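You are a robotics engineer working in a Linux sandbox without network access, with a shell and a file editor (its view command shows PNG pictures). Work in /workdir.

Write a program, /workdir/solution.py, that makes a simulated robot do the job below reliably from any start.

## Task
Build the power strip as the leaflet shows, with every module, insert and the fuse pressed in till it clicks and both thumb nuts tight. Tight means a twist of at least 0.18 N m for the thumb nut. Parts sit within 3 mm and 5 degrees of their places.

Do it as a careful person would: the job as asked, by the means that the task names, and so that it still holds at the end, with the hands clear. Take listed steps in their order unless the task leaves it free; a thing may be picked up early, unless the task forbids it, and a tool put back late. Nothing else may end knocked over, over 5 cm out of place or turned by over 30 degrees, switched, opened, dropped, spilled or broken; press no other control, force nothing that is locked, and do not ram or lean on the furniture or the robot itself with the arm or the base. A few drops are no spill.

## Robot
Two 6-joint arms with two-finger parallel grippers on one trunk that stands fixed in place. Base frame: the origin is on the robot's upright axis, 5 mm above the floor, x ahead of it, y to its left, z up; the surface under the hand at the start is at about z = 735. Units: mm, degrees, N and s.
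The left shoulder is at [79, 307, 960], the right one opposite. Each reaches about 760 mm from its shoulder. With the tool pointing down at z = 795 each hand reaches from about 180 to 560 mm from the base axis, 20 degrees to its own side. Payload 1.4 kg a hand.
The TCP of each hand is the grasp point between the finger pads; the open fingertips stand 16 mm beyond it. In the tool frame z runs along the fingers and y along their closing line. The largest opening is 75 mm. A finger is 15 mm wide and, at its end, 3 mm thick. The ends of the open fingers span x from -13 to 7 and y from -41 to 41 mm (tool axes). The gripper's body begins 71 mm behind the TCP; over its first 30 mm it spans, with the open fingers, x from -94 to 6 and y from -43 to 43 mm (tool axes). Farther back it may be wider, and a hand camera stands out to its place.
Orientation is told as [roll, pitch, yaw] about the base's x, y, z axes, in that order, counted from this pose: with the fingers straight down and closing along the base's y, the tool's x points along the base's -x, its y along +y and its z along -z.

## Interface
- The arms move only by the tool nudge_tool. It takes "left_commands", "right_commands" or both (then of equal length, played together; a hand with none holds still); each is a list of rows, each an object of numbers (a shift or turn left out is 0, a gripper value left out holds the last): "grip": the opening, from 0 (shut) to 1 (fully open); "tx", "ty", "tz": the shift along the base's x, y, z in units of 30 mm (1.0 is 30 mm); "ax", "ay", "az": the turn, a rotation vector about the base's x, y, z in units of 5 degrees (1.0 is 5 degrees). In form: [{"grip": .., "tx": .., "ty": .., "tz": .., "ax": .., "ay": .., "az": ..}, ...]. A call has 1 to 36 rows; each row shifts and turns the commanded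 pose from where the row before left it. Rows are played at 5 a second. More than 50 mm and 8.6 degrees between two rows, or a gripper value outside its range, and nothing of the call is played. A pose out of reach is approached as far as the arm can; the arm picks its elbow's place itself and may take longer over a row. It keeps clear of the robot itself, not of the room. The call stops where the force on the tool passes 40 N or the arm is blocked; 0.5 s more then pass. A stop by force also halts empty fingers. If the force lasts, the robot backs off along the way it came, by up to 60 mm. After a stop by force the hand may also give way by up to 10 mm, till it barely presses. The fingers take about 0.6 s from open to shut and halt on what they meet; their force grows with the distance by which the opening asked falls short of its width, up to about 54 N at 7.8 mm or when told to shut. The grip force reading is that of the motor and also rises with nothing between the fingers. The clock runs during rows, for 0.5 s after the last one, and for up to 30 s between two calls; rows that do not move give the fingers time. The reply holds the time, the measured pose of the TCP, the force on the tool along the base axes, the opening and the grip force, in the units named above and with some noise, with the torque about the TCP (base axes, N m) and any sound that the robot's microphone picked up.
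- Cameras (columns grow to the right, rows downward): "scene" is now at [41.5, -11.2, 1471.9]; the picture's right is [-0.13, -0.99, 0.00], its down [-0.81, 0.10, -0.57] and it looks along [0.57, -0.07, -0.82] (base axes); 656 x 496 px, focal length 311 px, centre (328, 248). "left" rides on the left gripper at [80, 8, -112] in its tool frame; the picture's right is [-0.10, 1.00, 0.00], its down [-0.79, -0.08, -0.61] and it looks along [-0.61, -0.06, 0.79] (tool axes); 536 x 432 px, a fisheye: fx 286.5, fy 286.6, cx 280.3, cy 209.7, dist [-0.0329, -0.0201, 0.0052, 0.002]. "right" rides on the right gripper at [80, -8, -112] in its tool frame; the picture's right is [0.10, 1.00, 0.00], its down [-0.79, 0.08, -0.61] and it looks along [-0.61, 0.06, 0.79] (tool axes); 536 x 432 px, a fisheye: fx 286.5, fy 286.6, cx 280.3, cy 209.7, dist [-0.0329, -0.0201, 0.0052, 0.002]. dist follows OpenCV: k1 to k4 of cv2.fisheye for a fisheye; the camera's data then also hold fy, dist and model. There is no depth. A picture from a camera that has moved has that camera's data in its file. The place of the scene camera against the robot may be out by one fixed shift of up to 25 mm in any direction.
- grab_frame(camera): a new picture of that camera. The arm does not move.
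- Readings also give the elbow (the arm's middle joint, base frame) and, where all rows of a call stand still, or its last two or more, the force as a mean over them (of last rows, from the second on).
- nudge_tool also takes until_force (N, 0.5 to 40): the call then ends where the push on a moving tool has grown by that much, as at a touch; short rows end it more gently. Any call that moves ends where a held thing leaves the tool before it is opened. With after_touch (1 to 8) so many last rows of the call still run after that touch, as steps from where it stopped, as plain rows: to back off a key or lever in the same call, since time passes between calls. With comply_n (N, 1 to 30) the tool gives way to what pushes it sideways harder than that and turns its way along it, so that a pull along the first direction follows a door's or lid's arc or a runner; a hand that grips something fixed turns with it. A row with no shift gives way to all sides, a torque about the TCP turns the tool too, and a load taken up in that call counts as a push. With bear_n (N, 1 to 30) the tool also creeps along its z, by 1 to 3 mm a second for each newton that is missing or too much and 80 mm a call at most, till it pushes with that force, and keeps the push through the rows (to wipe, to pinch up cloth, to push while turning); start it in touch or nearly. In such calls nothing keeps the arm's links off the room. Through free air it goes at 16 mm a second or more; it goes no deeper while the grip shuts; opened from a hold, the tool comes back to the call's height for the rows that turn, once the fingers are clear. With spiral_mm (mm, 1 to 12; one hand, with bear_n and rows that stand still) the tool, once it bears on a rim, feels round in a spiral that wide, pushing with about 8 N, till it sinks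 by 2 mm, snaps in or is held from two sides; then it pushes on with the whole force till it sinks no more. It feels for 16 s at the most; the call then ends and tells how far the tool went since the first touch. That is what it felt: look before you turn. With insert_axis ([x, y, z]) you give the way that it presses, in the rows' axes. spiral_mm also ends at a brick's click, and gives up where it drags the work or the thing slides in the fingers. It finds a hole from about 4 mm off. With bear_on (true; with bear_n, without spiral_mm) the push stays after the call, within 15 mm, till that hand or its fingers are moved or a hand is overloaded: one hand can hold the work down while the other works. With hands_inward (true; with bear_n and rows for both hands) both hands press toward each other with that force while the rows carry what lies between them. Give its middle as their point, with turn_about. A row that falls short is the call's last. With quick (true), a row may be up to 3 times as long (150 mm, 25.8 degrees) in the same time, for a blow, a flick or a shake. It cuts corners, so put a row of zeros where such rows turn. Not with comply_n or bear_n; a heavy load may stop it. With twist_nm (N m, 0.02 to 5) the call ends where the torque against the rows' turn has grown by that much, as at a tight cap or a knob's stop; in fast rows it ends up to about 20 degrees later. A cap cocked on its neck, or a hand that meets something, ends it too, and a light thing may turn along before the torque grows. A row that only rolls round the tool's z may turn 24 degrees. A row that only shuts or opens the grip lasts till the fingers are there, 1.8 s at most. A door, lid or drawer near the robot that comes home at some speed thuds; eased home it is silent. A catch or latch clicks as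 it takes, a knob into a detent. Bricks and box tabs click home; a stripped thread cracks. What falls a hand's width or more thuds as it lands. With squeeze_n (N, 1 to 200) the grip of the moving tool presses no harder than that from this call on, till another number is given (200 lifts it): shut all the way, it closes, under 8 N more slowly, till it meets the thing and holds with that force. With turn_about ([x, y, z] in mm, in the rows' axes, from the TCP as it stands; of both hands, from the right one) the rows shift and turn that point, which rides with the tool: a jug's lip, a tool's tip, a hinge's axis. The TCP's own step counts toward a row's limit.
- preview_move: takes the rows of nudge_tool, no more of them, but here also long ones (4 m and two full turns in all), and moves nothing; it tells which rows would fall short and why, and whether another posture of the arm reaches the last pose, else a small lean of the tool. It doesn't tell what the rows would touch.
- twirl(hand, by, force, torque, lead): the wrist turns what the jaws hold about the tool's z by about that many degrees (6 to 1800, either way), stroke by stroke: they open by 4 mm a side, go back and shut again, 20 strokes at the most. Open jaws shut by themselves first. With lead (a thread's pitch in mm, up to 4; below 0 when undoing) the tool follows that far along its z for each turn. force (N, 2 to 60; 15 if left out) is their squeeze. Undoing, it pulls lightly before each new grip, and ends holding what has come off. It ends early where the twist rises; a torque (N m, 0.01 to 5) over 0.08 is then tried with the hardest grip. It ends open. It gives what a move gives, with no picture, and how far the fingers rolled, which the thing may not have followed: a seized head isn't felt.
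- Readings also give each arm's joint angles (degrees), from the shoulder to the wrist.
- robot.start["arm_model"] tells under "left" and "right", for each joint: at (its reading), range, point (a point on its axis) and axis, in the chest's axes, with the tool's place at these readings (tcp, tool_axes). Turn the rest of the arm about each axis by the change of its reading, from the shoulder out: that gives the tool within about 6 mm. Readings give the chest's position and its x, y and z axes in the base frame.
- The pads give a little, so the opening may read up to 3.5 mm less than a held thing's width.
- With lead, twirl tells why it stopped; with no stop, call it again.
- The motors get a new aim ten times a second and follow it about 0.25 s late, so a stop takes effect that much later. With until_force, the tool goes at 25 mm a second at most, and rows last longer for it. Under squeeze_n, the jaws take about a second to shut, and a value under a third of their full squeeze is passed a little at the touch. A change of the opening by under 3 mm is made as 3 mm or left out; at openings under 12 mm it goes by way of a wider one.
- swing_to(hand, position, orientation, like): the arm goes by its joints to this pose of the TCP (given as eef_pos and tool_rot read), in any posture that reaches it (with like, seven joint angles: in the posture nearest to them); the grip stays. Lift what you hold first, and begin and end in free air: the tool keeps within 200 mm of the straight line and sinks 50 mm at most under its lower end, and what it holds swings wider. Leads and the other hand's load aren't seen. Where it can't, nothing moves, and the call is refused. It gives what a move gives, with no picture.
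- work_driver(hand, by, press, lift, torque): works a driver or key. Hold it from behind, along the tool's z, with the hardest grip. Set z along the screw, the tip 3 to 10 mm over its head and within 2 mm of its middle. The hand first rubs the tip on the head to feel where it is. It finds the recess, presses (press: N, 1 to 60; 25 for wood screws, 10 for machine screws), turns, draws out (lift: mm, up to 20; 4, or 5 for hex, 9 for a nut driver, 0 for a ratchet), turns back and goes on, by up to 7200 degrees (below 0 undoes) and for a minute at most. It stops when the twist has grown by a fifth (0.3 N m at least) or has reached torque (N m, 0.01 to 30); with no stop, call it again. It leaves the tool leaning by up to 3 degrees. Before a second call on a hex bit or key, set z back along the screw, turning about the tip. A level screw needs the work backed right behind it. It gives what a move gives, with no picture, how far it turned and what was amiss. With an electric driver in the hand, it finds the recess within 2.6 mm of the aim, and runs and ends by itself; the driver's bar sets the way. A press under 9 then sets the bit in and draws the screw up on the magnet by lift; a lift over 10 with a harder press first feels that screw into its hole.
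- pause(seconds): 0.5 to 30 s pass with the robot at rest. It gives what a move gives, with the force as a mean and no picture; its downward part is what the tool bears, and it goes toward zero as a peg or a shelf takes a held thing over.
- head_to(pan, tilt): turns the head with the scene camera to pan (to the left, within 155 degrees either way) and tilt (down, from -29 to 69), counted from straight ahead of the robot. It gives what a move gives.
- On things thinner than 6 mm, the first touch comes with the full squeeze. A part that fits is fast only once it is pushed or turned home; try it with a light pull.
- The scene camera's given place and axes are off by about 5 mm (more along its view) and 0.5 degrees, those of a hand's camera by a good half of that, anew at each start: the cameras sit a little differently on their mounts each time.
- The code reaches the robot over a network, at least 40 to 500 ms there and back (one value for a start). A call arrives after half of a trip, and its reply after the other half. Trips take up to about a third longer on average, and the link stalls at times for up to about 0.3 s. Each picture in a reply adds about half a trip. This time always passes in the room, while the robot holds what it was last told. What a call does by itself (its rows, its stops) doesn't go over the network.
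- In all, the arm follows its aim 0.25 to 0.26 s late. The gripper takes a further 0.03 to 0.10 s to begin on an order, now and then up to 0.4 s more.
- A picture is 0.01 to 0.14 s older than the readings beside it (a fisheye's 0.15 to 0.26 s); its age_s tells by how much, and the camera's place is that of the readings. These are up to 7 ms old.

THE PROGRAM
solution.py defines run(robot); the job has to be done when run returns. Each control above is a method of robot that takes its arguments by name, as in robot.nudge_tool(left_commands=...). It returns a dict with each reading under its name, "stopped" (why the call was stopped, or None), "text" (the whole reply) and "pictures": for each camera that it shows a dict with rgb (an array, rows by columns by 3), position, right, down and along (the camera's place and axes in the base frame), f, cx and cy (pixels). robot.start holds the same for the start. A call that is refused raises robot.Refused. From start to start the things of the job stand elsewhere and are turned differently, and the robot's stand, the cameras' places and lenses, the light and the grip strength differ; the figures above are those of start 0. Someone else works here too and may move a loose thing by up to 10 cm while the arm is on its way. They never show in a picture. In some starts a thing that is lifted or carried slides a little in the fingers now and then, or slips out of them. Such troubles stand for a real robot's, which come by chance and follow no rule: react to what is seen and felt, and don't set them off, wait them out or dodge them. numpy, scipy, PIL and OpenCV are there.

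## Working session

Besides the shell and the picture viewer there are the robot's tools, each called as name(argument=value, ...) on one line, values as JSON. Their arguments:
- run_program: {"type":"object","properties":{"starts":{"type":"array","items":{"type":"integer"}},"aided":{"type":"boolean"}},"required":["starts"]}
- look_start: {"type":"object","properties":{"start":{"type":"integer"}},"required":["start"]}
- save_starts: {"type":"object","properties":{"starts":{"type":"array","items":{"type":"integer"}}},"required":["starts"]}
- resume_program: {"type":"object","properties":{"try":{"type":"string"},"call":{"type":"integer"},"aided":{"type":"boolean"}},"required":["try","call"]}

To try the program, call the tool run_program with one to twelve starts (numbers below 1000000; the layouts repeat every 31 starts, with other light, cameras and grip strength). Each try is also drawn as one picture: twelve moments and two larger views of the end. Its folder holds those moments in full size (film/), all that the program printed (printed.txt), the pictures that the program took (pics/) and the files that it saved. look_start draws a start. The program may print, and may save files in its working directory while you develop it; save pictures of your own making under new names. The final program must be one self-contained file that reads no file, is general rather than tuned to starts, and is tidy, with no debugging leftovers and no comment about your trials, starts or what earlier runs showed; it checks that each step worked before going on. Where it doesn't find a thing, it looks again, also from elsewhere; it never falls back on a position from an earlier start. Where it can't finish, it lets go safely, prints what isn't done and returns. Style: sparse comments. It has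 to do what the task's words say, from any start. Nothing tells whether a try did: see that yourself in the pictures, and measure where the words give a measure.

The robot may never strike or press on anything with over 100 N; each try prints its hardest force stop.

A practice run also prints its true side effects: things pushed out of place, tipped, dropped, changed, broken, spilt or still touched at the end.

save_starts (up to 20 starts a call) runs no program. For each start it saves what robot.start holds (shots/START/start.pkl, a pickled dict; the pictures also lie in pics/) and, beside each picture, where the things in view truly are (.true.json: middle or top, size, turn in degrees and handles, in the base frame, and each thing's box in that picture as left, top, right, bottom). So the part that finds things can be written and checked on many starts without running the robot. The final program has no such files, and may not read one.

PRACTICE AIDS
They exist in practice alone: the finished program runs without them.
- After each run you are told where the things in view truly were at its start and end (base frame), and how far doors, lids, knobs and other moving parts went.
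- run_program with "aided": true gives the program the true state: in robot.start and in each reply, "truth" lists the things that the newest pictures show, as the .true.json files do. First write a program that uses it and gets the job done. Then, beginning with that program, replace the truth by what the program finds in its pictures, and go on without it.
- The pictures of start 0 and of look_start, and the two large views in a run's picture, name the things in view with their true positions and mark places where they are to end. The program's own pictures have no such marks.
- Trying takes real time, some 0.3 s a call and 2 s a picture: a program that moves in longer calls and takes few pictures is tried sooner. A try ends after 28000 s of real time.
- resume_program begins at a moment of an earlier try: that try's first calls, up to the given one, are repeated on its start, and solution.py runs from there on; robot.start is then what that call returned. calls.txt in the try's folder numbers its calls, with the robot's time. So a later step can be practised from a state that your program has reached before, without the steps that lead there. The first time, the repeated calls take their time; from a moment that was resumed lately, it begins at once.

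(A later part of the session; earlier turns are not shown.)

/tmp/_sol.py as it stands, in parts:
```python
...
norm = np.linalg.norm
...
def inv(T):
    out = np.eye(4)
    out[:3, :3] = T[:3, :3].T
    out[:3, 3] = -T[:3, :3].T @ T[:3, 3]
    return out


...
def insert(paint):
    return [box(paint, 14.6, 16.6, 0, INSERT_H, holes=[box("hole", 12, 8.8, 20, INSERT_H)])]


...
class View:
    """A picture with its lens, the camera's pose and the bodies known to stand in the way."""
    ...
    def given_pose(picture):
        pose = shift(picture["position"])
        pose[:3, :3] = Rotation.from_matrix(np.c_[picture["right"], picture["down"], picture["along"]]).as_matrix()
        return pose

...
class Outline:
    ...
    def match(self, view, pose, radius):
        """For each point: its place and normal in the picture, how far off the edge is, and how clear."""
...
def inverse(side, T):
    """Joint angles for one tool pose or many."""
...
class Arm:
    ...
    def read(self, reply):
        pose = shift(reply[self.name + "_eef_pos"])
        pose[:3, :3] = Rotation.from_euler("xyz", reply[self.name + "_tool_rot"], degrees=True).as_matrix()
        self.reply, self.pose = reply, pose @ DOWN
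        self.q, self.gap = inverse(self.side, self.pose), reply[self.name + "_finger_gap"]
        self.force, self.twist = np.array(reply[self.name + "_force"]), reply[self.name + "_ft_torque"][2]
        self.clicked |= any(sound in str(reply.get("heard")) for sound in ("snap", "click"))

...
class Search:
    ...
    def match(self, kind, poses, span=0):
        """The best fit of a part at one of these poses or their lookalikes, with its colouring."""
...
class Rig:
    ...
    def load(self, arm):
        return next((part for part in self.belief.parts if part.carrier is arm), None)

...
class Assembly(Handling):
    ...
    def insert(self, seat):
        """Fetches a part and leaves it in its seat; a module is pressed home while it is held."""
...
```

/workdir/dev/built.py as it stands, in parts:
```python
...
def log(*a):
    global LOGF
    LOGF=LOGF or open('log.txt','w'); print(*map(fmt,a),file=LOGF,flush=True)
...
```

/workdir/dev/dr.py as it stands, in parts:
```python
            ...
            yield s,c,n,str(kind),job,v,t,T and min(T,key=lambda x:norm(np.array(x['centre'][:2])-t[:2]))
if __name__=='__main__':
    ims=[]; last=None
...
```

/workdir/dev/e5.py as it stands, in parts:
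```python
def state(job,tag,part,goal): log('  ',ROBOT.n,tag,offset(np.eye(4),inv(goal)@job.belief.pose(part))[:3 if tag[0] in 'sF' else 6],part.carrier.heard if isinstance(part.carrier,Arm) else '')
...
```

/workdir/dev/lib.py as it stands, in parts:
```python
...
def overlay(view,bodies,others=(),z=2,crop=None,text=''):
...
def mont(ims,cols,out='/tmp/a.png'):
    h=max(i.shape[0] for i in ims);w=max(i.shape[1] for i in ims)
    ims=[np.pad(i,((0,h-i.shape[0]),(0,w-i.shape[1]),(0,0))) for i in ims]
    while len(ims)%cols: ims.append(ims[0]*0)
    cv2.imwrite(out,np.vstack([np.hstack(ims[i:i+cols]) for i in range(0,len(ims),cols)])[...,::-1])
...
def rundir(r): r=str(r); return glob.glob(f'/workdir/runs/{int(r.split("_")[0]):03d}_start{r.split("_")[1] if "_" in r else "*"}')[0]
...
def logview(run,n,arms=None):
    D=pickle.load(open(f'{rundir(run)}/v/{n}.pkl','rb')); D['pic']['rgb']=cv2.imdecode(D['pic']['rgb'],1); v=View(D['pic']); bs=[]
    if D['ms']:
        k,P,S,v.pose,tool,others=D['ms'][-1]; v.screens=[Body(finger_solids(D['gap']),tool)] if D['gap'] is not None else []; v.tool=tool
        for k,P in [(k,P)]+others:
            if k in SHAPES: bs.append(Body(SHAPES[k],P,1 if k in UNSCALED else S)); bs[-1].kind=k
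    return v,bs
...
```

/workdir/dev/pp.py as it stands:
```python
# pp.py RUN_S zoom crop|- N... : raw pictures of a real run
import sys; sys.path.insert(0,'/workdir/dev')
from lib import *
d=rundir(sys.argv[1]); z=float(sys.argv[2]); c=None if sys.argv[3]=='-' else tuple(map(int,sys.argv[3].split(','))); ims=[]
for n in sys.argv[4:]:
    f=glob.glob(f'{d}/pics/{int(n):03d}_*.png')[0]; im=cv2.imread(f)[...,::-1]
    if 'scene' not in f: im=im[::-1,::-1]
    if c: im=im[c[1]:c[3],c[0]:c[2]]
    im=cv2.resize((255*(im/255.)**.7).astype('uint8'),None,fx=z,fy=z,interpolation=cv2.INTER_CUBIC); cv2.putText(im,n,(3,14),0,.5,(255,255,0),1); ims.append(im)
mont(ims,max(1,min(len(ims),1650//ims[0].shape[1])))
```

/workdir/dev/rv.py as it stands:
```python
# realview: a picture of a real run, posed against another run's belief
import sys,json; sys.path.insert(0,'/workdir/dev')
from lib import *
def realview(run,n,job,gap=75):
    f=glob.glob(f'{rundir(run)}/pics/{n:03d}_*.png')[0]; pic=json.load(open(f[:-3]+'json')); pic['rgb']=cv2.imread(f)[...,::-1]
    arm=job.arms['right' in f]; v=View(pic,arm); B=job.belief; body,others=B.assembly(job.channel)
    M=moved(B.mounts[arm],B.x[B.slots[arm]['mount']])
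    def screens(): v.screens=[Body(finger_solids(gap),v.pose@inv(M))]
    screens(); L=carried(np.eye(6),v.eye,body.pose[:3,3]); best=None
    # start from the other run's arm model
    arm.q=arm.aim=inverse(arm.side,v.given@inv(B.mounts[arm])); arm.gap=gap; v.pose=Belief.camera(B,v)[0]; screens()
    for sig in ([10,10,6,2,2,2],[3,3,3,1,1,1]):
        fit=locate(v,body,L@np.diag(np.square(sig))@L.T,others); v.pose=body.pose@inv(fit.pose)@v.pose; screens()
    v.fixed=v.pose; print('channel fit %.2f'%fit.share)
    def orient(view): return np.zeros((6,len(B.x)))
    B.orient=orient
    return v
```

View /tmp/a.png

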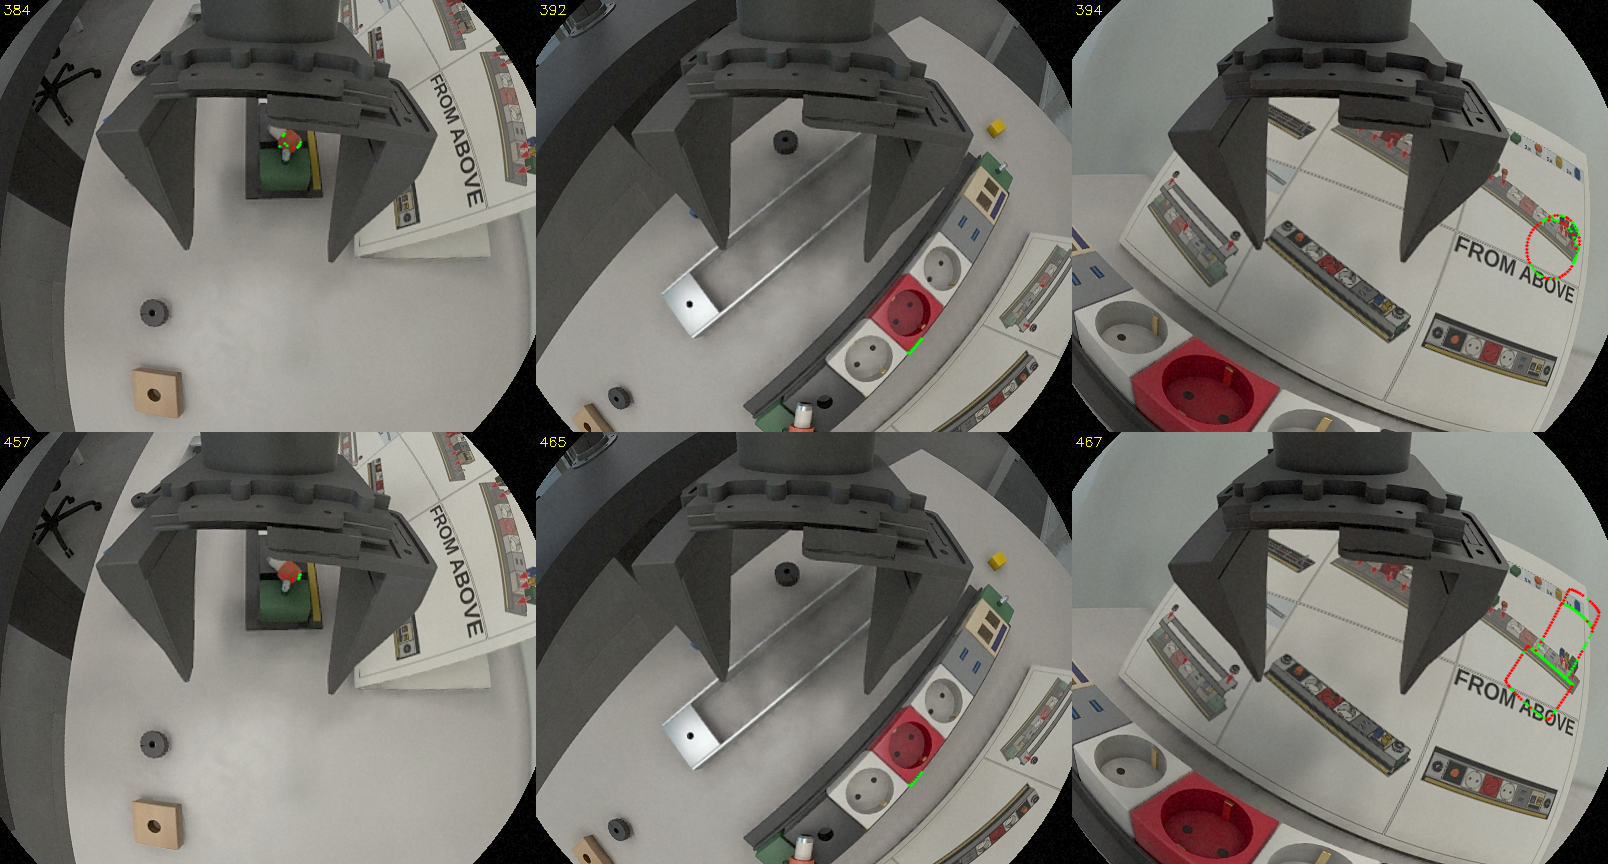

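```bash
cd /workdir && export OMP_NUM_THREADS=1; cat runs/058_start160/printed.txt; ls runs/058_start160/pics | grep -E '^(4[5-9]|5[0-3]).*png' | tr '\n' ' '; python3 dev/pp.py 58_160 1.6 140,110,390,340 $(ls runs/058_start160/pics | grep -E '^(4[7-9]|50)._[lr].*png' | cut -c1-3 | head -8)
```

```text
red module: the red module isn't where it should be
blue insert: the blue insert doesn't sit in its place
blue insert: the blue insert isn't where it should be
blue insert: the blue insert isn't to be found
blue insert: the blue insert isn't where it should be
blue insert: the blue insert lies otherwise than planned
yellow insert: the fingers missed the yellow insert
yellow insert: the fingers missed the yellow insert
The power strip is built.
455_left.png 458_left.png 464_left.png 472_left.png 474_left.png 480_left.png 484_left.png 489_left.png 491_left.png 494_left.png 501_scene.png 504_right.png 511_scene.png 514_right.png 517_right.png 521_scene.png 523_scene.png 525_scene.png 527_right.png 529_right.png 531_right.png 533_right.png 535_right.png 538_right.png 
```

View /tmp/a.png

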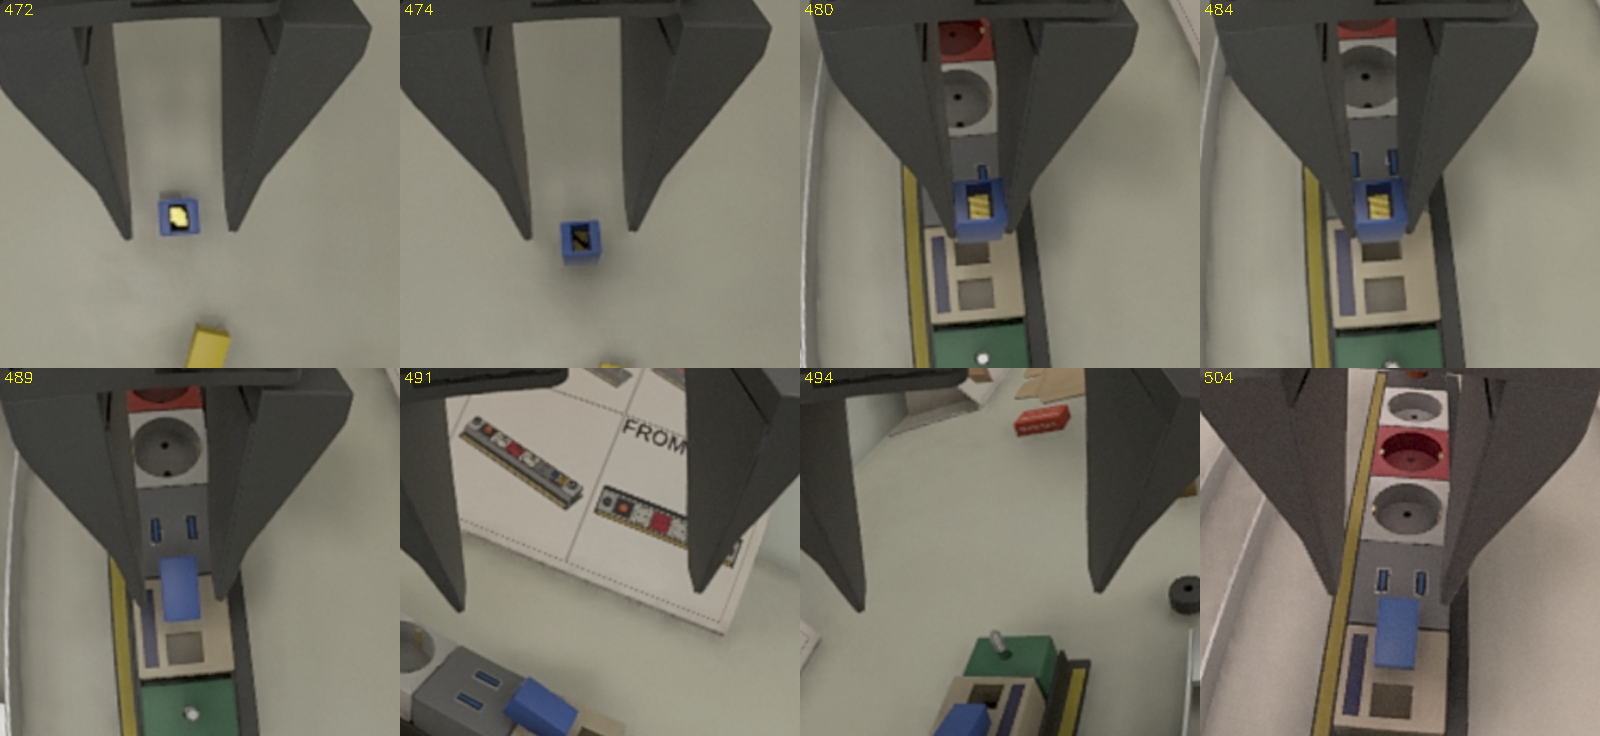

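```bash
cd /workdir && export OMP_NUM_THREADS=1; grep -n "^HOVER\|HOVER," src/h_plan.py | head -3; cat > /tmp/t3.py <<'EOF'
import sys; sys.path.insert(0,'/workdir/dev')
from rv import *
for run,ns,st in (('58_155',(305,307,313,318,324),'59_155/312'),('58_160',(472,474,480,484,489),'59_155/312')):
    job=state(st); B=job.belief
    for n in ns:
        f=glob.glob(f'{rundir(run)}/pics/{n}_*.json')
        if not f: continue
        f=f[0]; arm=job.arms['right' in f]; T=View.given_pose(json.load(open(f)))@inv(B.mounts[arm]); print(run,n,T[:3,3],T[:3,2],T[:3,0],inverse(arm.side,T))
EOF
python3 /tmp/t3.py; python3 - <<'EOF'
import glob
for r,ns in (('155',(313,324)),('160',(474,489))):
    L=open(f'/workdir/runs/058_start{r}/calls.txt').read().splitlines(); P=sorted(int(f.split('/')[-1].split('_')[0]) for f in glob.glob(f'/workdir/runs/058_start{r}/pics/*.png')); P=[p for p in P if p>0]
    G=[i for i,l in enumerate(L) if 'grab' in l]; print(len(G),len(P))
    print('\n'.join(L[G[P.index(ns[0])]:G[P.index(ns[1])]+1])); print()
EOF
V=1 python3 dev/lg.py 059_160 | tail -45
```

```text
3:HOVER = 45.0        # height from which a hand looks and comes straight down
58_155 313 [ 497.52 -175.95  852.89] [ 0.4  -0.6  -0.69] [ 0.45 -0.53  0.72] [ 35.15  47.49  86.76  47.44  46.16 -92.37]
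58_155 318 [ 499.09 -174.17  834.74] [ 0.32 -0.48 -0.82] [ 0.53 -0.63  0.58] [ 32.77  46.52  86.27  47.02  35.31 -96.01]
58_155 324 [ 499.38 -177.4   850.53] [ 0.32 -0.49 -0.81] [ 0.52 -0.62  0.58] [ 32.52  44.64  85.99  49.02  35.8  -96.24]
58_160 472 [464.08 302.88 815.98] [-0.22 -0.57 -0.79] [-0.21 -0.77  0.61] [ 16.18  65.94  56.12  83.08  28.7  -50.77]
58_160 474 [460.64 296.49 817.13] [-0.14 -0.29 -0.95] [-0.27 -0.91  0.31] [ 10.92  50.83  74.63  66.12  14.69 -60.72]
58_160 480 [443.49 -89.27 859.33] [-0.12 -0.25 -0.96] [-0.3  -0.91  0.28] [ -36.37   66.36   34.04   76.5    16.02 -108.53]
58_160 484 [440.6  -87.51 832.13] [-0.12 -0.25 -0.96] [-0.29 -0.92  0.27] [ -36.48   64.7    43.38   68.87   15.78 -109.07]
58_160 489 [440.   -90.06 852.73] [-0.13 -0.31 -0.94] [-0.29 -0.9   0.33] [ -35.87   62.28   44.64   68.57   18.89 -108.38]
339 339
269 660.2 s grab_frame
270 662.9 s nudge_tool
271 665.2 s nudge_tool
272 667.5 s nudge_tool
273 667.7 s grab_frame
274 671.5 s nudge_tool
275 672.6 s nudge_tool
276 673.9 s nudge_tool
277 675.4 s nudge_tool
278 678.1 s nudge_tool
279 678.2 s grab_frame

174 174
423 904.0 s grab_frame
424 906.6 s nudge_tool
425 908.9 s nudge_tool
426 910.5 s nudge_tool
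427 913.6 s nudge_tool
428 917.3 s nudge_tool
429 917.4 s grab_frame
430 918.9 s nudge_tool
431 921.1 s nudge_tool
432 923.6 s nudge_tool
433 923.7 s grab_frame
434 927.5 s nudge_tool
435 928.7 s nudge_tool
436 930.1 s nudge_tool
437 932.8 s nudge_tool
438 932.9 s grab_frame

 @6 cha .94 173 [4.1 1.6 2.8] @6 lea .73 150 [8.4 8.9 -31.8] @9 cha .79 664 [-17.3 12.8 7] @9 cha .92 705 [.3 .1 .4] @12 cha .85 1001 [-1 -7.3 2.6] @15 cha .87 1126 [.6 -1 -.8] @18 cha .96 432 [4.6 -.3 -4.3] @21 cha .96 786 [.4 -.3 .2] @25 cha .97 630 [.4 -.1 0] @28 cha .95 787 [-.3 .4 -.2] @33 cha .95 778 [7.3 14.7 14.5] @36 cha .95 735 [.8 -.2 .4] @39 cha .95 1060 [-.4 -3.2 -.6] @42 cha .97 456 @45 cha .91 958 @48 cha .93 996 [.5 -.1 0] @51 cha .93 1381 [-.1 .4 -.2] @55 cha .91 149 [-.7 -.6 -.2] 55 seek cover @58 cha .90 855 @58 cov .74 50 [-.3 .4 .4] @58 blu 1.00 34 @58 yel .97 33 @58 nut 1.00 28 @58 nut .95 26 58 seek fuse @60 cha .86 174 [.3 -.4 .4] @60 fus 1.00 86 @60 whi .93 105 @60 end .97 80 60 seek white @62 cha .86 188 [2 .9 .1] @62 fus .92 32 @66 cha .83 53 @66 dat .87 76 @70 cha .85 435 [1.2 0 -.1] @70 red .89 133 @79 cha .98 45 [.5 .1 -.1] @79 whi .91 80 @79 end .97 78 survey table 744 scale 945 missing [] ?? end block [640 206 744] end block [-12.8 -1.1 .1] 0
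== 83 survey 163s
83 take fuse right at [481 -304 744] w 42.6 lean 36 -> 36 [511 114 750] final 9.6 @86 cha .75 30 [-.3 1 .9] @86 fus .93 147 [.3 .6 .8] s1[-.4 -.9 .2] gap 41.6 [-.8 -.7 0] @92 cha .93 528 [-.3 .5 -1.1] @92 fus .77 87 [0 .5 .3] s2[.2 -.1 -2.6] @96 cha .91 615 [.9 .6 .2] @96 fus .87 93 97L[-.9 .5 11.8] F10[-2.3 -.4 7] F10[-1.8 .4 5.4] *snap* F13[1.2 3 1.2] 104 admit (0) 0 [-9.8 -1.1 .2] 1
== 104 fuse 204s
104 take white left at [553 329 744] w 42.5 lean 12 -> 12 [498 70.6 749] final 5.9 @109 cha .85 393 [.2 0 .5] @109 whi .86 114 [.6 -.2 -.1] s1[-.3 .2 -.3] gap 41.4 [-1.7 -2.1 -.5] @115 cha .93 497 [-.5 .5 .2] @115 whi .91 148 [.1 .7 -.1] s2[-1 .5 -.6] @119 cha .92 595 @119 whi .91 153 120L[-1 -.1 10] F10[-1.3 1.1 5.1] F13[-1.4 .1 4.3] *snap* F16[-2.8 .9 .4] 127 admit (0) 0 [-9 .3 .3] 1
== 127 white 251s
127 take red right at [552 -161 744] w 42.5 lean 18 -> 18 [485 27.1 749] final 6.8 @131 cha .90 672 [.6 .2 -.6] @131 red .98 192 [.2 .2 .4] s1[0 -.9 -.4] gap 41.2 [-1.1 -.9 -.2] @137 cha .90 556 [1.2 .2 .3] @137 red .93 167 [-.1 .6 .2] s2[-4.1 -3.3 -6.1] @141 cha .95 731 [-.5 0 -.1] @141 red .90 161 142L[1.4 -1.4 21.6] F10[1.4 -2.5 20.7] 146L[.5 -2.3 13.7] F10[1.6 -4.6 13.8] 150L[.2 -1.6 13.2] F10[1.3 .4 8.2] F10[.9 -.6 5.8] 156L[-12.1 9.7 6.2] F10[-11.6 9.1 5.5] 161L[-10.5 7.6 5.7] F10[-7.7 7.1 4] 165L[-6 4.5 4.7] s2[-2.8 -2 -18.5] @171 cha .94 829 [2.7 3.9 -12.6] @171 red .85 125 172L[-4.2 3.2 -2] *snap* F13[-2.5 1 -9.1] 177 admit (0) 0 [-15.4 -5.8 .8] 0
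== 177 red 366s
177 take white right at [388 -305 743] w 42.5 lean 12 -> 12 [469 -20.7 749] final 6 @179 cha .94 41 [-1.5 -8.2 -4.1] @179 whi .88 118 [.5 -1.5 -.4] s1[-.2 -.7 .2] gap 41.2 [-.6 -.5 -.2] @185 cha .96 603 [2.8 .9 .5] @185 whi .93 136 s2[.1 -.7 -1.3] @189 cha .94 784 [-.5 .2 -.2] @189 whi .87 148 190L[-1 -.6 13.7] F10[-1 -1.5 6.8] F10[-.9 -.9 5.6] F13[-.7 -1.5 4.1] *snap* F16[-1.6 -2.2 2.1] 198 admit (0) 0 [-9.7 1.1 1.6] 1
== 198 white 406s
198 take charger left at [472 308 742] w 42.5 lean 30 -> 30 [452 -70.6 748] final 8.7 @202 cha .94 91 [0 .9 .5] s1[-.3 .2 -.5] gap 41.2 [-1 -.9 -.1] @209 cha .96 524 [-1.7 .2 -.9] @209 cha .97 97 [0 .7 .3] s2[-.5 .7 -.2] @213 cha .94 512 @213 cha .95 102 214L[.7 0 11.5] F10[-.7 0 5.9] F10[-.3 .6 5.8] 219L[-.1 .5 13.9] F10[-.8 2.3 14.5] 223L[.2 -.8 13.8] F10[-.5 1.2 14.2] 227L[1.4 .7 14] F10[-1.3 2 14.4] 231L[.3 .4 14] F10[2.3 .6 14.3] 235L[.2 -1.2 13.3] F10[-.4 0 14.2] s1[.2 .2 .6] @241 cha .91 543 [-3 -.3 -.3] @241 cha .99 102 242L[.5 .4 12.4] F12[-1.1 .2 5.6] F13[2.5 -1 4.9] *snap* F16[2.6 -.9 1.7] 249 admit (0) 0 [-10.7 2.4 1.2] 0
== 249 charger 557s
249 take data left at [512 434 743] w 42.5 lean 36 -> 36 [390 -220 743] stage 12.9 @251 cha .86 270 [.5 -.6 .4] @251 dat .90 120 [-.8 2.2 2.7] s1[-.9 .2 -.1] gap 41.6 [-.8 .1 -.3] @257 cha .84 450 [-.5 -.3 -1.4] @257 dat .93 92 [0 .5 0] s2[-1.9 1.3 -.8] @265 cha .85 462 [1.6 .5 -.6] @265 dat .88 121 [-.2 -.6 -.4]
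265 take data right at [387 -219 743] w 42.5 lean 0 -> 0 [436 -112 748] final 5.6 @269 cha .84 559 [1.8 -.3 -.7] @269 dat .93 134 s1[-.9 -.8 -.9] gap 41.8 [-.4 -1 -.2] @275 cha .93 431 [.6 -.8 -1.9] @275 dat .92 161 [0 .8 0] s2[-.4 -.1 -.1] @279 cha .92 447 @279 dat .94 164 280L[0 -.1 10.3] F10[.5 .6 4.9] F13[-1.5 -1.3 3.4] *snap* F16[-.8 -.9 0] 287 admit (0) 0 [-10.4 -.3 1.5] 1
== 287 data 626s
287 take end block left at [639 205 742] w 42.5 lean 24 -> 24 [514 143 748] final 10 @291 cha .98 51 [.7 -3.4 -6.6] @291 end .89 111 [3.7 1.2 -1.1] s3[.8 .4 1.4] gap 41.4 [.5 -.5 .1] @299 cha .83 310 [1.8 0 -.3] @299 end .89 79 [.6 3.5 6.4] s2[2.2 .1 2.5] @303 cha .85 308 @303 end .88 68 [0 .1 .4] 304L[.6 1.3 45] F3[-1.2 -.9 45.4] 308L[-1.8 1.4 45] F3[-1.4 1 45.3] 312L[-1.6 -.2 44.9] F3[-2.4 .1 45.2] 316L[1.4 .7 45] F3[-.1 .8 45.1] 320L[.4 1.4 44.9] F3[1.1 1.4 45.2] 329L[2.1 -.1 2.5] @333 cha .79 490 [-.4 .1 .1] @333 end .88 74 333 gauge (0) .2 333 admit (1) 0 [-9.8 -.2 1.1] 0
== 333 end block 719s
333 take end block right at [484 -220 743] w 42.4 lean 12 -> 12 [423 -150 748] final 7.2 @337 cha .85 264 [.7 .9 -.2] @337 end 1.00 115 [0 .2 .4] s2[-.2 .1 -.4] gap 41.6 [.7 -.2 -.1] @344 cha .91 452 [-.5 .8 0] @344 end .83 88 s2[-.2 .7 -1.1] @348 cha .86 475 [-.1 .4 0] @348 end .84 89 354L[.8 .3 .7] @358 cha .89 738 [-.6 .2 0] @358 end .67 69 358 gauge (0) 2.3 358 admit (1) 0 [-9.5 1.7 1.1] 0
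== 358 end block 756s @360 cha .86 177 [-.2 2.8 .7] @360 fus .92 53 [-.8 .5 .9]
360 take fuse left at [269 -227 748] w 16.5 lean 39 -> -42 [501 104 772] final 8.9 @365 cha .75 64 [1.8 .3 -1.3] @365 fus .97 41 [2 -.7 .7] s2[-.9 -.4 -.9] gap 15.2 [.8 -1.5 .1] @372 cha .87 590 [2.2 -1.1 -.6] @372 fus .80 21 [-.3 -1.1 -.3] @372 fus .76 12 [0 .4 0] s2[.3 .6 -1] @376 cha .93 691 [.5 -.3 -.2] @376 fus .86 29 [-.1 -.2 -.4] @376 fus 1.00 21 [-.1 -3.3 2.6] 378L[2.4 -.1 12.8] @382 cha .91 689 @382 fus .53 16 BAD 382 gauge (0) inf @384 cha .85 809 [-.6 .8 .5] @384 fus .38 18 BAD 384 gauge (0) inf @386 cha .80 979 @386 fus .71 33 [-.7 .4 .3] 386 gauge (0) 12.4 386 admit (5) 12.4 [-9.3 -1.3 2] 6 386 fingertips (0) .3 left 8 @389 cha .82 636 [-.4 -.3 -.2] @389 fus .82 43 [-.1 -.7 .5] 392L[-3.9 3.8 14.1] F7[-1.3 -1.1 8.8] F10[-2.7 -1.5 7.2] *snap* F13[-2.8 -.1 2.6] 396 admit (0) 0 [-9.2 -.5 1] 0
== 397 fuse 841s @399 cha .95 445 [.1 .8 0] @399 blu 1.00 66 [-1.3 -.1 0]
399 take blue insert left at [412 253 750] w 15.6 lean 54 -> -36 [560 260 743] stage 18.8 @402 cha .87 292 [.4 -.7 .9] @402 blu .86 66 [.1 0 .8] s1[-.6 -.3 -.5] gap 14.6 [-.1 -.1 0] @408 cha .83 248 [.2 .5 .2] @408 blu .98 47 [0 -.5 0] s1[-1.6 -1 -1.3] @415 cha .82 242 @415 blu 1.00 42 [-.4 .6 0]
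415 take blue insert left at [563 259 743] w 13.7 lean 24 -> 24 [437 -101 773] final 8.4 @417 cha .77 149 [-.7 -.7 -.1] @417 blu .88 76 [.5 .6 .5] s2[0 -.8 -1] gap 12.8 [.1 -1 0] @424 cha .91 1186 [1.1 -.7 -.7] @424 dat .96 116 @424 blu .89 62 s2[-1.6 .1 .5] @428 cha .89 1248 @428 dat .91 132 @428 blu .89 62 429L[.4 .1 14.3] F5[1.2 .1 2.9] @434 cha .85 1273 [.6 -.1 -.1] @434 blu .99 73 [.1 -1 .5] 434 gauge (0) 1.6 434 admit (1) 0 [-7.6 .6 1.9] 0 434 fingertips (0) .1 right 0 @439 cha .91 1122 [.5 -.3 -.1] @439 dat .94 123 443L[-2.5 -4.5 2.7] F7[-2.7 -4.4 2.7] F10[-2.9 -4.8 2.5] F13[-3.1 -5 2.1] *snap* F16[-2.2 -4.3 1.9] 448 admit (0) 0 [-8.5 .4 1] 0
== 449 blue insert 944s
== 449 end 944s 449 recover @456 cha .82 227 [-.7 -.5 -.8] END 456 948s undone []
```

```bash
cd /workdir && export OMP_NUM_THREADS=1; sed -n '/take red module/,+32p' runs/059_start160/log.txt | tail -22; cat > /tmp/t4.py <<'EOF'
import re,glob,numpy as np,collections
R=collections.defaultdict(list)
for f in sorted(glob.glob('/workdir/runs/0[45]*/log.txt')):
    if int(f.split('/')[-2][:3])<45: continue
    T=open(f).read(); m=re.search(r'scale ([\d.]+)',T); sc=float(m[1])/1000 if m else 1
    kind=None; ev=[]
    for l in T.splitlines():
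        m=re.match(r'\d+ take (.*?) (left|right) at',l)
        if m: kind=m[1]; ev.append(('take',kind))
        m=re.search(r'(\d+) (lower|press) \(\d+\) (?:F(\d+) )?\[(\S+) (\S+) (\S+)\]',l)
        if m: ev.append((m[2],kind,int(m[3] or 0),float(m[6]),m[1]))
        elif 'snap' in l: ev.append(('snap',))
        elif re.search(r'gauge|admit|fingertips|TROUBLE',l): ev.append((re.search(r'gauge|admit|fingertips|TROUBLE',l)[0],l))
    poke=False
    for i,e in enumerate(ev):
        if e[0]=='take': poke=False
        if e[0]=='fingertips': poke=True
        if e[0]=='lower' and not poke:
            j=i; 
            while j+1<len(ev) and ev[j+1][0]=='press' and ev[j+1][2]!=13: j+=1
            nxt=ev[j+1] if j+1<len(ev) else ('end',); out='again' if nxt[0]=='lower' else nxt[0]
            if out=='press':
                k=j+1
                while ev[k][0]=='press': k+=1
                out='snap' if ev[k][0]=='snap' else 'NOSNAP'
            if out=='gauge':
                k=j+1
                while ev[k][0]=='gauge': k+=1
                out='ok' if ev[k][0]=='admit' else 'BAD'
            kk=e[1] if e[1] in('fuse','nut','cover','end block') else 'insert' if 'insert' in (e[1] or '') else 'module'
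            R[kk,out].append(ev[j][3]/sc)
for k in sorted(R): print(k,len(R[k]),' '.join('%.1f'%x for x in np.sort(R[k])[::max(1,len(R[k])//40)]))
EOF
python3 /tmp/t4.py
```

```text
   142 lower (1) [1.4 -1.4 21.6]
   143 press (1) F10 [1.4 -2.5 20.7]
   146 lower (1) [0.5 -2.3 13.7]
   147 press (1) F10 [1.6 -4.6 13.8]
   150 lower (1) [0.2 -1.6 13.2]
   151 press (1) F10 [1.3 0.4 8.2]
   152 press (1) F10 [0.9 -0.6 5.8]
   156 lower (2) [-12.1 9.7 6.2]
   157 press (1) F10 [-11.6 9.1 5.5]
   161 lower (2) [-10.5 7.6 5.7]
   162 press (1) F10 [-7.7 7.1 4.0]
   165 lower (1) [-6.0 4.5 4.7]
   170 settle (2) [-2.8 -2.0 -18.5 -1.8 2.1 -0.1]
     see 171 channel 0.94 829 [2.7 3.9 -12.6] 
     see 171 red module 0.85 125 [-0.0 0.0 0.1] 
   172 lower (1) [-4.2 3.2 -2.0]
   !call 173 nudge_tool {'heard': 'snap'}
   173 press (1) F13 [-2.5 1.0 -9.1]
   177 admit (0) 0.0 [-15.4 -5.8 0.8] 0
== CHECKPOINT 177 red module 366s cpu 52
   177 draw_channel (0)
177 take white module right at [388.7 -305.5 743.5] w 42.5 lean 12.0 -> 12.0 [469.7 -20.7 749.2] final 6.0
('cover', 'again') 2 17.2 18.5
('cover', 'ok') 32 -3.6 -3.1 -2.9 -2.5 -2.1 -2.0 -1.9 -1.8 -1.7 -1.4 -1.3 -1.2 -1.1 -1.1 -1.1 -0.9 -0.8 -0.7 -0.4 -0.4 0.0 0.1 0.1 0.2 0.3 1.0 1.2 1.3 2.1 2.2 3.0 3.2
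('end block', 'BAD') 1 17.0
('end block', 'again') 52 12.2 12.2 12.2 12.3 12.5 12.6 13.0 13.0 13.4 13.4 13.6 41.3 41.5 41.5 41.5 41.6 42.1 42.5 42.6 42.9 43.1 43.1 43.1 43.2 43.5 43.5 44.4 47.1 47.1 47.1 47.4 47.4 47.7 47.7 47.7 47.7 47.8 47.8 47.8 47.8 47.9 47.9 48.0 48.0 48.1 48.1 48.4 48.5 48.6 48.6 48.6 50.1
('end block', 'ok') 72 -1.6 -1.2 -1.0 -0.9 -0.9 -0.7 -0.7 -0.6 -0.6 -0.5 -0.5 -0.5 -0.5 -0.4 -0.4 -0.3 -0.3 -0.3 -0.3 0.1 0.1 0.1 0.1 0.1 0.2 0.4 0.4 0.5 0.6 0.7 0.7 0.7 0.9 1.1 1.1 1.1 1.2 1.3 1.5 1.5 1.6 1.7 1.8 1.8 1.9 2.0 2.1 2.2 2.3 2.3 2.4 2.5 2.6 2.7 2.7 2.8 2.8 2.9 3.0 3.1 3.2 3.3 3.3 3.4 3.4 3.4 3.4 3.7 3.7 3.9 4.1 21.3
('fuse', 'again') 7 17.5 18.5 18.5 19.0 19.5 19.6 20.1
('fuse', 'ok') 35 8.5 10.6 11.2 11.3 11.3 11.4 11.4 11.6 11.8 12.0 12.1 12.3 12.5 12.6 12.8 12.8 12.8 12.9 13.0 13.0 13.2 13.3 13.3 13.3 13.5 13.6 13.7 13.8 13.8 13.9 13.9 14.1 14.2 14.6 15.5
('insert', 'again') 45 12.5 12.7 13.7 14.1 14.2 14.6 14.7 14.8 14.8 14.9 15.0 15.1 15.1 15.1 15.1 15.1 15.2 15.2 15.2 15.2 15.3 15.4 15.4 15.5 15.5 15.7 15.7 16.3 16.5 16.7 17.1 17.1 17.2 17.4 17.4 17.5 17.5 17.5 17.7 17.8 18.0 18.2 18.5 18.7 20.0
('insert', 'ok') 69 1.3 1.5 2.0 2.6 2.8 2.9 2.9 3.0 3.1 3.2 3.2 3.2 3.6 3.6 3.8 3.8 3.8 4.1 4.7 4.8 4.8 5.0 5.3 5.7 5.7 5.8 5.8 5.8 6.1 6.1 6.2 6.4 6.5 6.5 6.6 6.6 6.6 6.7 6.8 7.0 7.1 7.1 7.3 7.5 7.6 7.6 7.8 8.3 8.5 8.7 8.9 8.9 8.9 8.9 9.0 9.0 9.0 9.0 9.2 9.2 9.3 9.4 9.6 9.6 9.7 9.7 9.8 9.8 10.0
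('module', 'NOSNAP') 4 4.3 4.4 5.0 5.0
('module', 'again') 166 4.2 5.8 6.1 6.4 6.6 6.7 6.9 7.0 7.2 7.4 7.6 8.0 8.3 8.5 8.6 8.8 9.2 9.4 9.7 10.8 12.4 12.6 12.8 13.2 13.6 14.2 14.5 14.6 15.0 15.3 15.7 16.4 16.6 16.7 18.4 18.9 20.3 20.5 21.0 21.9 22.6 24.9
('module', 'snap') 227 -2.1 3.1 3.2 3.3 3.5 3.6 3.7 3.7 3.9 4.0 4.1 4.1 4.2 4.3 4.3 4.4 4.4 4.5 4.6 4.6 4.7 4.7 4.8 4.8 4.9 4.9 4.9 5.0 5.0 5.0 5.1 5.2 5.2 5.3 5.3 5.4 5.4 5.5 5.6 5.7 5.7 5.7 5.8 5.9 5.9 6.0
('nut', 'again') 10 12.9 13.0 13.2 13.2 13.5 13.6 13.8 14.0 14.1 14.4
('nut', 'ok') 64 4.2 4.5 4.6 4.7 5.3 5.6 5.6 5.7 5.8 5.9 5.9 6.0 6.0 6.1 6.1 6.1 6.1 6.2 6.2 6.2 6.2 6.3 6.3 6.4 6.4 6.5 6.6 6.7 6.7 6.7 6.7 6.7 6.8 6.8 6.8 6.8 6.8 6.9 6.9 6.9 6.9 7.0 7.0 7.1 7.1 7.2 7.2 7.3 7.5 7.6 7.7 7.7 7.7 7.9 8.0 8.1 8.1 8.2 8.4 8.5 8.5 8.7 9.1 9.4
```

```bash
cd /workdir && export OMP_NUM_THREADS=1; for r in runs/045_* runs/051_* runs/053_*; do n=$(basename $r | sed 's/start//'); python3 dev/lg.py $n 2>/dev/null | grep -E 'take (fuse|white|red|charger|data) .*w 4' | grep -oP '\d+L\[[^]]*\]( F1[0-6]\[[^]]*\])* F1[0-6]\[\S+ \S+ [67](\.\d)?\] \d+L\[[^]]*\]( F1[0-6]\[[^]]*\]| \*snap\*)*( \d+L)?' | sed "s/^/$n /"; done | cut -c1-210 | head -40
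```

```text
045_100 82L[-3.2 -.9 7.3] F10[-4.8 -1.2 7] 87L[-1.7 -1.4 5.7] F10[-2.7 -.9 3.9] F13[-2.2 -1.5 2.9] *snap* F16[-2 -1.3 -1.3]
045_100 163L[-2.2 0 9.8] F10[-3 -.9 7.1] F10[-2.7 -.7 7] 168L[.8 .5 9.7] F10[2.2 -.9 3.8] F13[2 0 2.8] *snap* F16[2 -1 -.7]
045_93 194L[1.7 -.1 10.4] F10[.4 -.5 7.6] F10[-.2 -.6 7.5] 199L[1.7 .3 17.5] F10[1.5 .6 17] 203L
045_96 163L[-.9 -.8 13.9] F10[-1.3 .6 6.9] F10[.6 -.6 6.7] 168L[-.3 .8 5.5] *snap* F13[-1.6 1.6 1.5]
045_98 217L[.3 .8 10.1] F10[-1.2 .4 7.8] 221L[-.1 -.1 12.4] F10[-.4 .8 6] F10[-1.8 .3 5.1] F13[-3.1 1.1 4.4] *snap* F16[-1.6 1 1.1]
051_104 95L[0 .3 11.4] F10[-1.6 -.5 7.1] F10[.2 -.8 7] 100L[1 .5 11.3] F10[-.3 -.5 6.9] F10[-.4 -.5 6.8] 105L
051_107 147L[-1.1 .1 10.5] F10[-.8 -.5 8] F10[-1.1 -1 7.8] 152L[-2.8 -2 13.1] F10[-1.5 -3 13.8] 156L
051_107 300L[-.1 -.4 11.9] F10[-2.1 .4 7.3] F10[-2.3 .9 7] 305L[2 3.8 15.2] F10[2.7 3.6 15.1] 309L
051_108 165L[-.1 -.1 7.6] F10[-.5 -1 6.2] 170L[-7.6 7.3 7.2] F10[-7.4 5.6 5.4] 174L
051_128 315L[2.4 .4 11.1] F10[3 .7 6.7] F10[5 -.1 6.2] 320L[1.2 .7 19.8] F10[3.7 .8 19.2] 324L
051_128 345L[2.3 .2 11.3] F12[5.8 -1.9 6.7] F12[3.1 -.2 6.2] 350L[2.1 .9 19.9] F12[.1 1.9 19.4] 354L
051_128 382L[1.4 .8 11.4] F14[4.2 -1.6 5.9] F14[4.3 -.8 6.3] 387L[1.6 .6 19.6] F14[3.9 -3.9 10.6] F14[4.9 -2.3 11.6] 392L
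051_131 270L[.9 0 11.1] F10[1.9 .3 6.9] F10[2.1 .2 6.9] 275L[1.1 -2.5 10.9] F10[1.9 -1.5 7.4] F10[-.5 -2.8 6.6] 280L
051_131 285L[1 -2.9 10.6] F10[.9 -2.4 6.7] F10[.9 -2.7 6.3] 291L[1.7 -1.7 8.4] F10[.3 -1.4 6.2] 296L
053_23 161L[-1.3 .2 10.5] F10[-2.7 -1.7 8] F10[-1.5 -1.2 7.9] 166L[-2 .3 10.5] F10[-.4 .5 7.6] F10[0 -.3 7.6] 171L
053_25 93L[.6 1 12.2] F10[1.8 1.6 6.9] F10[2.6 1.5 6.9] 98L[-.2 -.1 10.6] F10[2 -.4 4.9] F13[4.1 2.2 3.2] *snap* F16[5.3 2.7 -.5]
053_25 140L[.1 .2 12.3] F10[-.9 -.3 7.9] F10[-.6 -.5 7.3] 145L[.9 .1 12.4] F10[.5 -.2 8.4] F10[-.8 -.8 8.2] 150L
053_28 203L[.1 -.1 6.9] F10[1.7 -.4 6.4] 207L[-2.3 2.7 12.3] F10[-1.5 1.1 12.4] 211L
053_29 232L[5.3 -.7 12] F10[4.5 -1.2 7.7] F10[4.6 -1.3 7.6] 238L[1.8 -1.5 7.6] F10[5.8 -2.5 7] 243L
053_30 241L[1.2 .3 9.8] F10[3.2 0 7.8] 246L[.6 -6 7.8] F10[-1.1 -4.2 6.9] 251L
053_30 271L[.6 -1.4 11.3] F12[1.4 -1.8 6.8] F12[2.2 -1.1 6.4] 277L[.6 -7.3 6.6] F12[-.6 -6.7 7.2] 281L
053_69 136L[.3 .6 10.6] F10[-1.1 -.3 7.2] F10[-.4 .4 7] 141L[.5 -.2 9.8] F10[-2.7 -.9 7.5] 145L
053_69 263L[-.5 -.7 11.6] F10[.8 -.6 7.4] F10[.6 -1.1 7.6] 268L[-.6 -.2 11.2] F10[1.7 -.7 7.6] F10[1.2 -.8 7.4] 273L
```

```bash
cd /workdir && export OMP_NUM_THREADS=1; cat > dev/fh.py <<'EOF'
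# held-fuse views of all recent runs
import sys,re; sys.path.insert(0,'/workdir/dev')
from lib import *
def held(kind='fuse'):
    for f in sorted(glob.glob('/workdir/runs/0[4-9]*/log.txt')):
        r=f.split('/')[-2].replace('start','')
        if int(r[:3])<45: continue
        on=False
        for l in open(f):
            if re.match(r'\d+ take %s (left|right)'%kind,l): on=1; lean=re.search(r'lean \S+ -> (\S+)',l)[1]
            elif on==1 and ' take (' in l: on=2
            elif re.search('lower|TROUBLE|take',l): on=False
            m=re.match(r'\s+see (\d+) %s ([\d.]+) (\d+) (\[.*\])'%kind,l)
            if on==2 and m: yield r,int(m[1]),float(m[2]),int(m[3]),m[4],float(lean)
if __name__=='__main__':
    H=sorted(held(),key=lambda h:h[5]); ims=[]
    print(' | '.join('%d %.2f n%d d%.1f'%(h[5],h[2],h[3],norm([float(x) for x in h[4][1:-1].split()])) for h in H))
    for r,n,s,c,d,lean in H[::len(H)//20][:21]:
        v,bs=logview(r,n); b=[b for b in bs if b.kind=='fuse'][0]
        ims.append(overlay(v,[b],z=4,crop=58,text=f'{r}/{n} {s} {lean}'))
    mont(ims,7)
EOF
python3 dev/fh.py
```

```text
-54 0.84 n21 d0.3 | -54 0.88 n22 d0.1 | -54 1.00 n26 d1.4 | -54 1.00 n25 d0.1 | -48 0.95 n18 d0.4 | -48 0.87 n13 d0.0 | -48 0.86 n18 d0.3 | -48 0.84 n16 d0.1 | -48 0.82 n23 d0.5 | -48 0.92 n23 d0.0 | -47 0.74 n14 d0.4 | -47 0.80 n15 d0.0 | -42 0.89 n16 d0.2 | -42 0.94 n17 d0.0 | -42 0.84 n16 d0.1 | -42 0.89 n17 d0.0 | -42 0.76 n12 d0.4 | -42 1.00 n21 d4.2 | -36 1.00 n21 d0.1 | -36 1.00 n21 d0.0 | -36 1.00 n19 d0.1 | -36 1.00 n19 d0.0 | -36 1.00 n18 d0.1 | -36 1.00 n18 d0.1 | -36 1.00 n18 d0.1 | -36 1.00 n18 d0.1 | -36 1.00 n17 d0.1 | -36 1.00 n17 d0.0 | -36 1.00 n18 d0.2 | -36 1.00 n18 d0.0 | -36 1.00 n16 d0.5 | -36 1.00 n16 d0.0 | -30 1.00 n18 d0.1 | -30 1.00 n18 d0.0 |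 -30 1.00 n19 d0.2 | -30 1.00 n19 d0.0 | -30 1.00 n18 d0.3 | -30 1.00 n20 d0.1 | -30 1.00 n20 d0.0 | -30 1.00 n20 d0.0 | -30 1.00 n20 d0.1 | -30 1.00 n20 d0.0 | -30 1.00 n19 d0.1 | -30 1.00 n19 d0.0 | -30 1.00 n16 d0.1 | -30 1.00 n19 d0.0 | -30 1.00 n20 d0.8 | -30 1.00 n22 d0.1 | -30 1.00 n22 d0.3 | -30 1.00 n21 d0.0 | -30 1.00 n19 d0.1 | -30 1.00 n20 d0.0 | -30 1.00 n16 d0.0 | -30 1.00 n16 d0.0 | -30 1.00 n22 d0.1 | -30 1.00 n22 d0.0 | -30 1.00 n22 d0.2 | -30 1.00 n22 d0.1 | -30 1.00 n21 d0.1 | -30 1.00 n21 d0.1 | -30 1.00 n21 d0.1 | -30 1.00 n21 d0.0 | -30 1.00 n22 d0.7 | -30 1.00 n23 d0.1 | -30 1.00 n18 d0.1 | -30 1.00 n18 d0.0 | -30 1.00 n20 d0.1 | -30 1.00 n21 d0.0 | -15 0.95 n35 d0.1 | -15 0.87 n46 d0.6 | -9 0.88 n35 d0.2 | -9 0.88 n50 d1.0 | -9 0.88 n37 d0.2 | -9 0.91 n40 d0.6 | -3 0.97 n34 d0.2 | -3 0.89 n48 d0.5 | -3 0.96 n33 d0.2 | -3 0.88 n44 d0.2 | -3 0.79 n32 d0.1 | -3 0.90 n44 d0.7 | 3 0.97 n38 d1.3 | 3 0.92 n55 d1.6 | 3 0.77 n39 d0.2 | 3 0.96 n57 d1.9 | 3 0.92 n28 d0.4 | 3 0.96 n51 d2.7 | 3 0.97 n30 d0.4 | 3 0.83 n45 d1.2 | 3 0.90 n51 d0.2 | 3 0.92 n58 d0.2 | 9 0.95 n28 d0.3 | 9 0.88 n46 d0.8 | 9 0.78 n33 d2.7 | 9 0.81 n45 d4.0 | 15 0.77 n42 d0.1 | 15 0.88 n70 d1.3 | 21 0.96 n23 d0.5 | 21 0.90 n44 d1.7 | 21 0.94 n26 d0.2 | 21 0.91 n49 d0.5 | 27 0.78 n30 d0.1 | 27 0.89 n64 d4.6 | 27 0.93 n22 d0.3 | 27 0.92 n46 d1.5 | 54 0.91 n37 d0.4 | 54 0.90 n36 d0.0
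```

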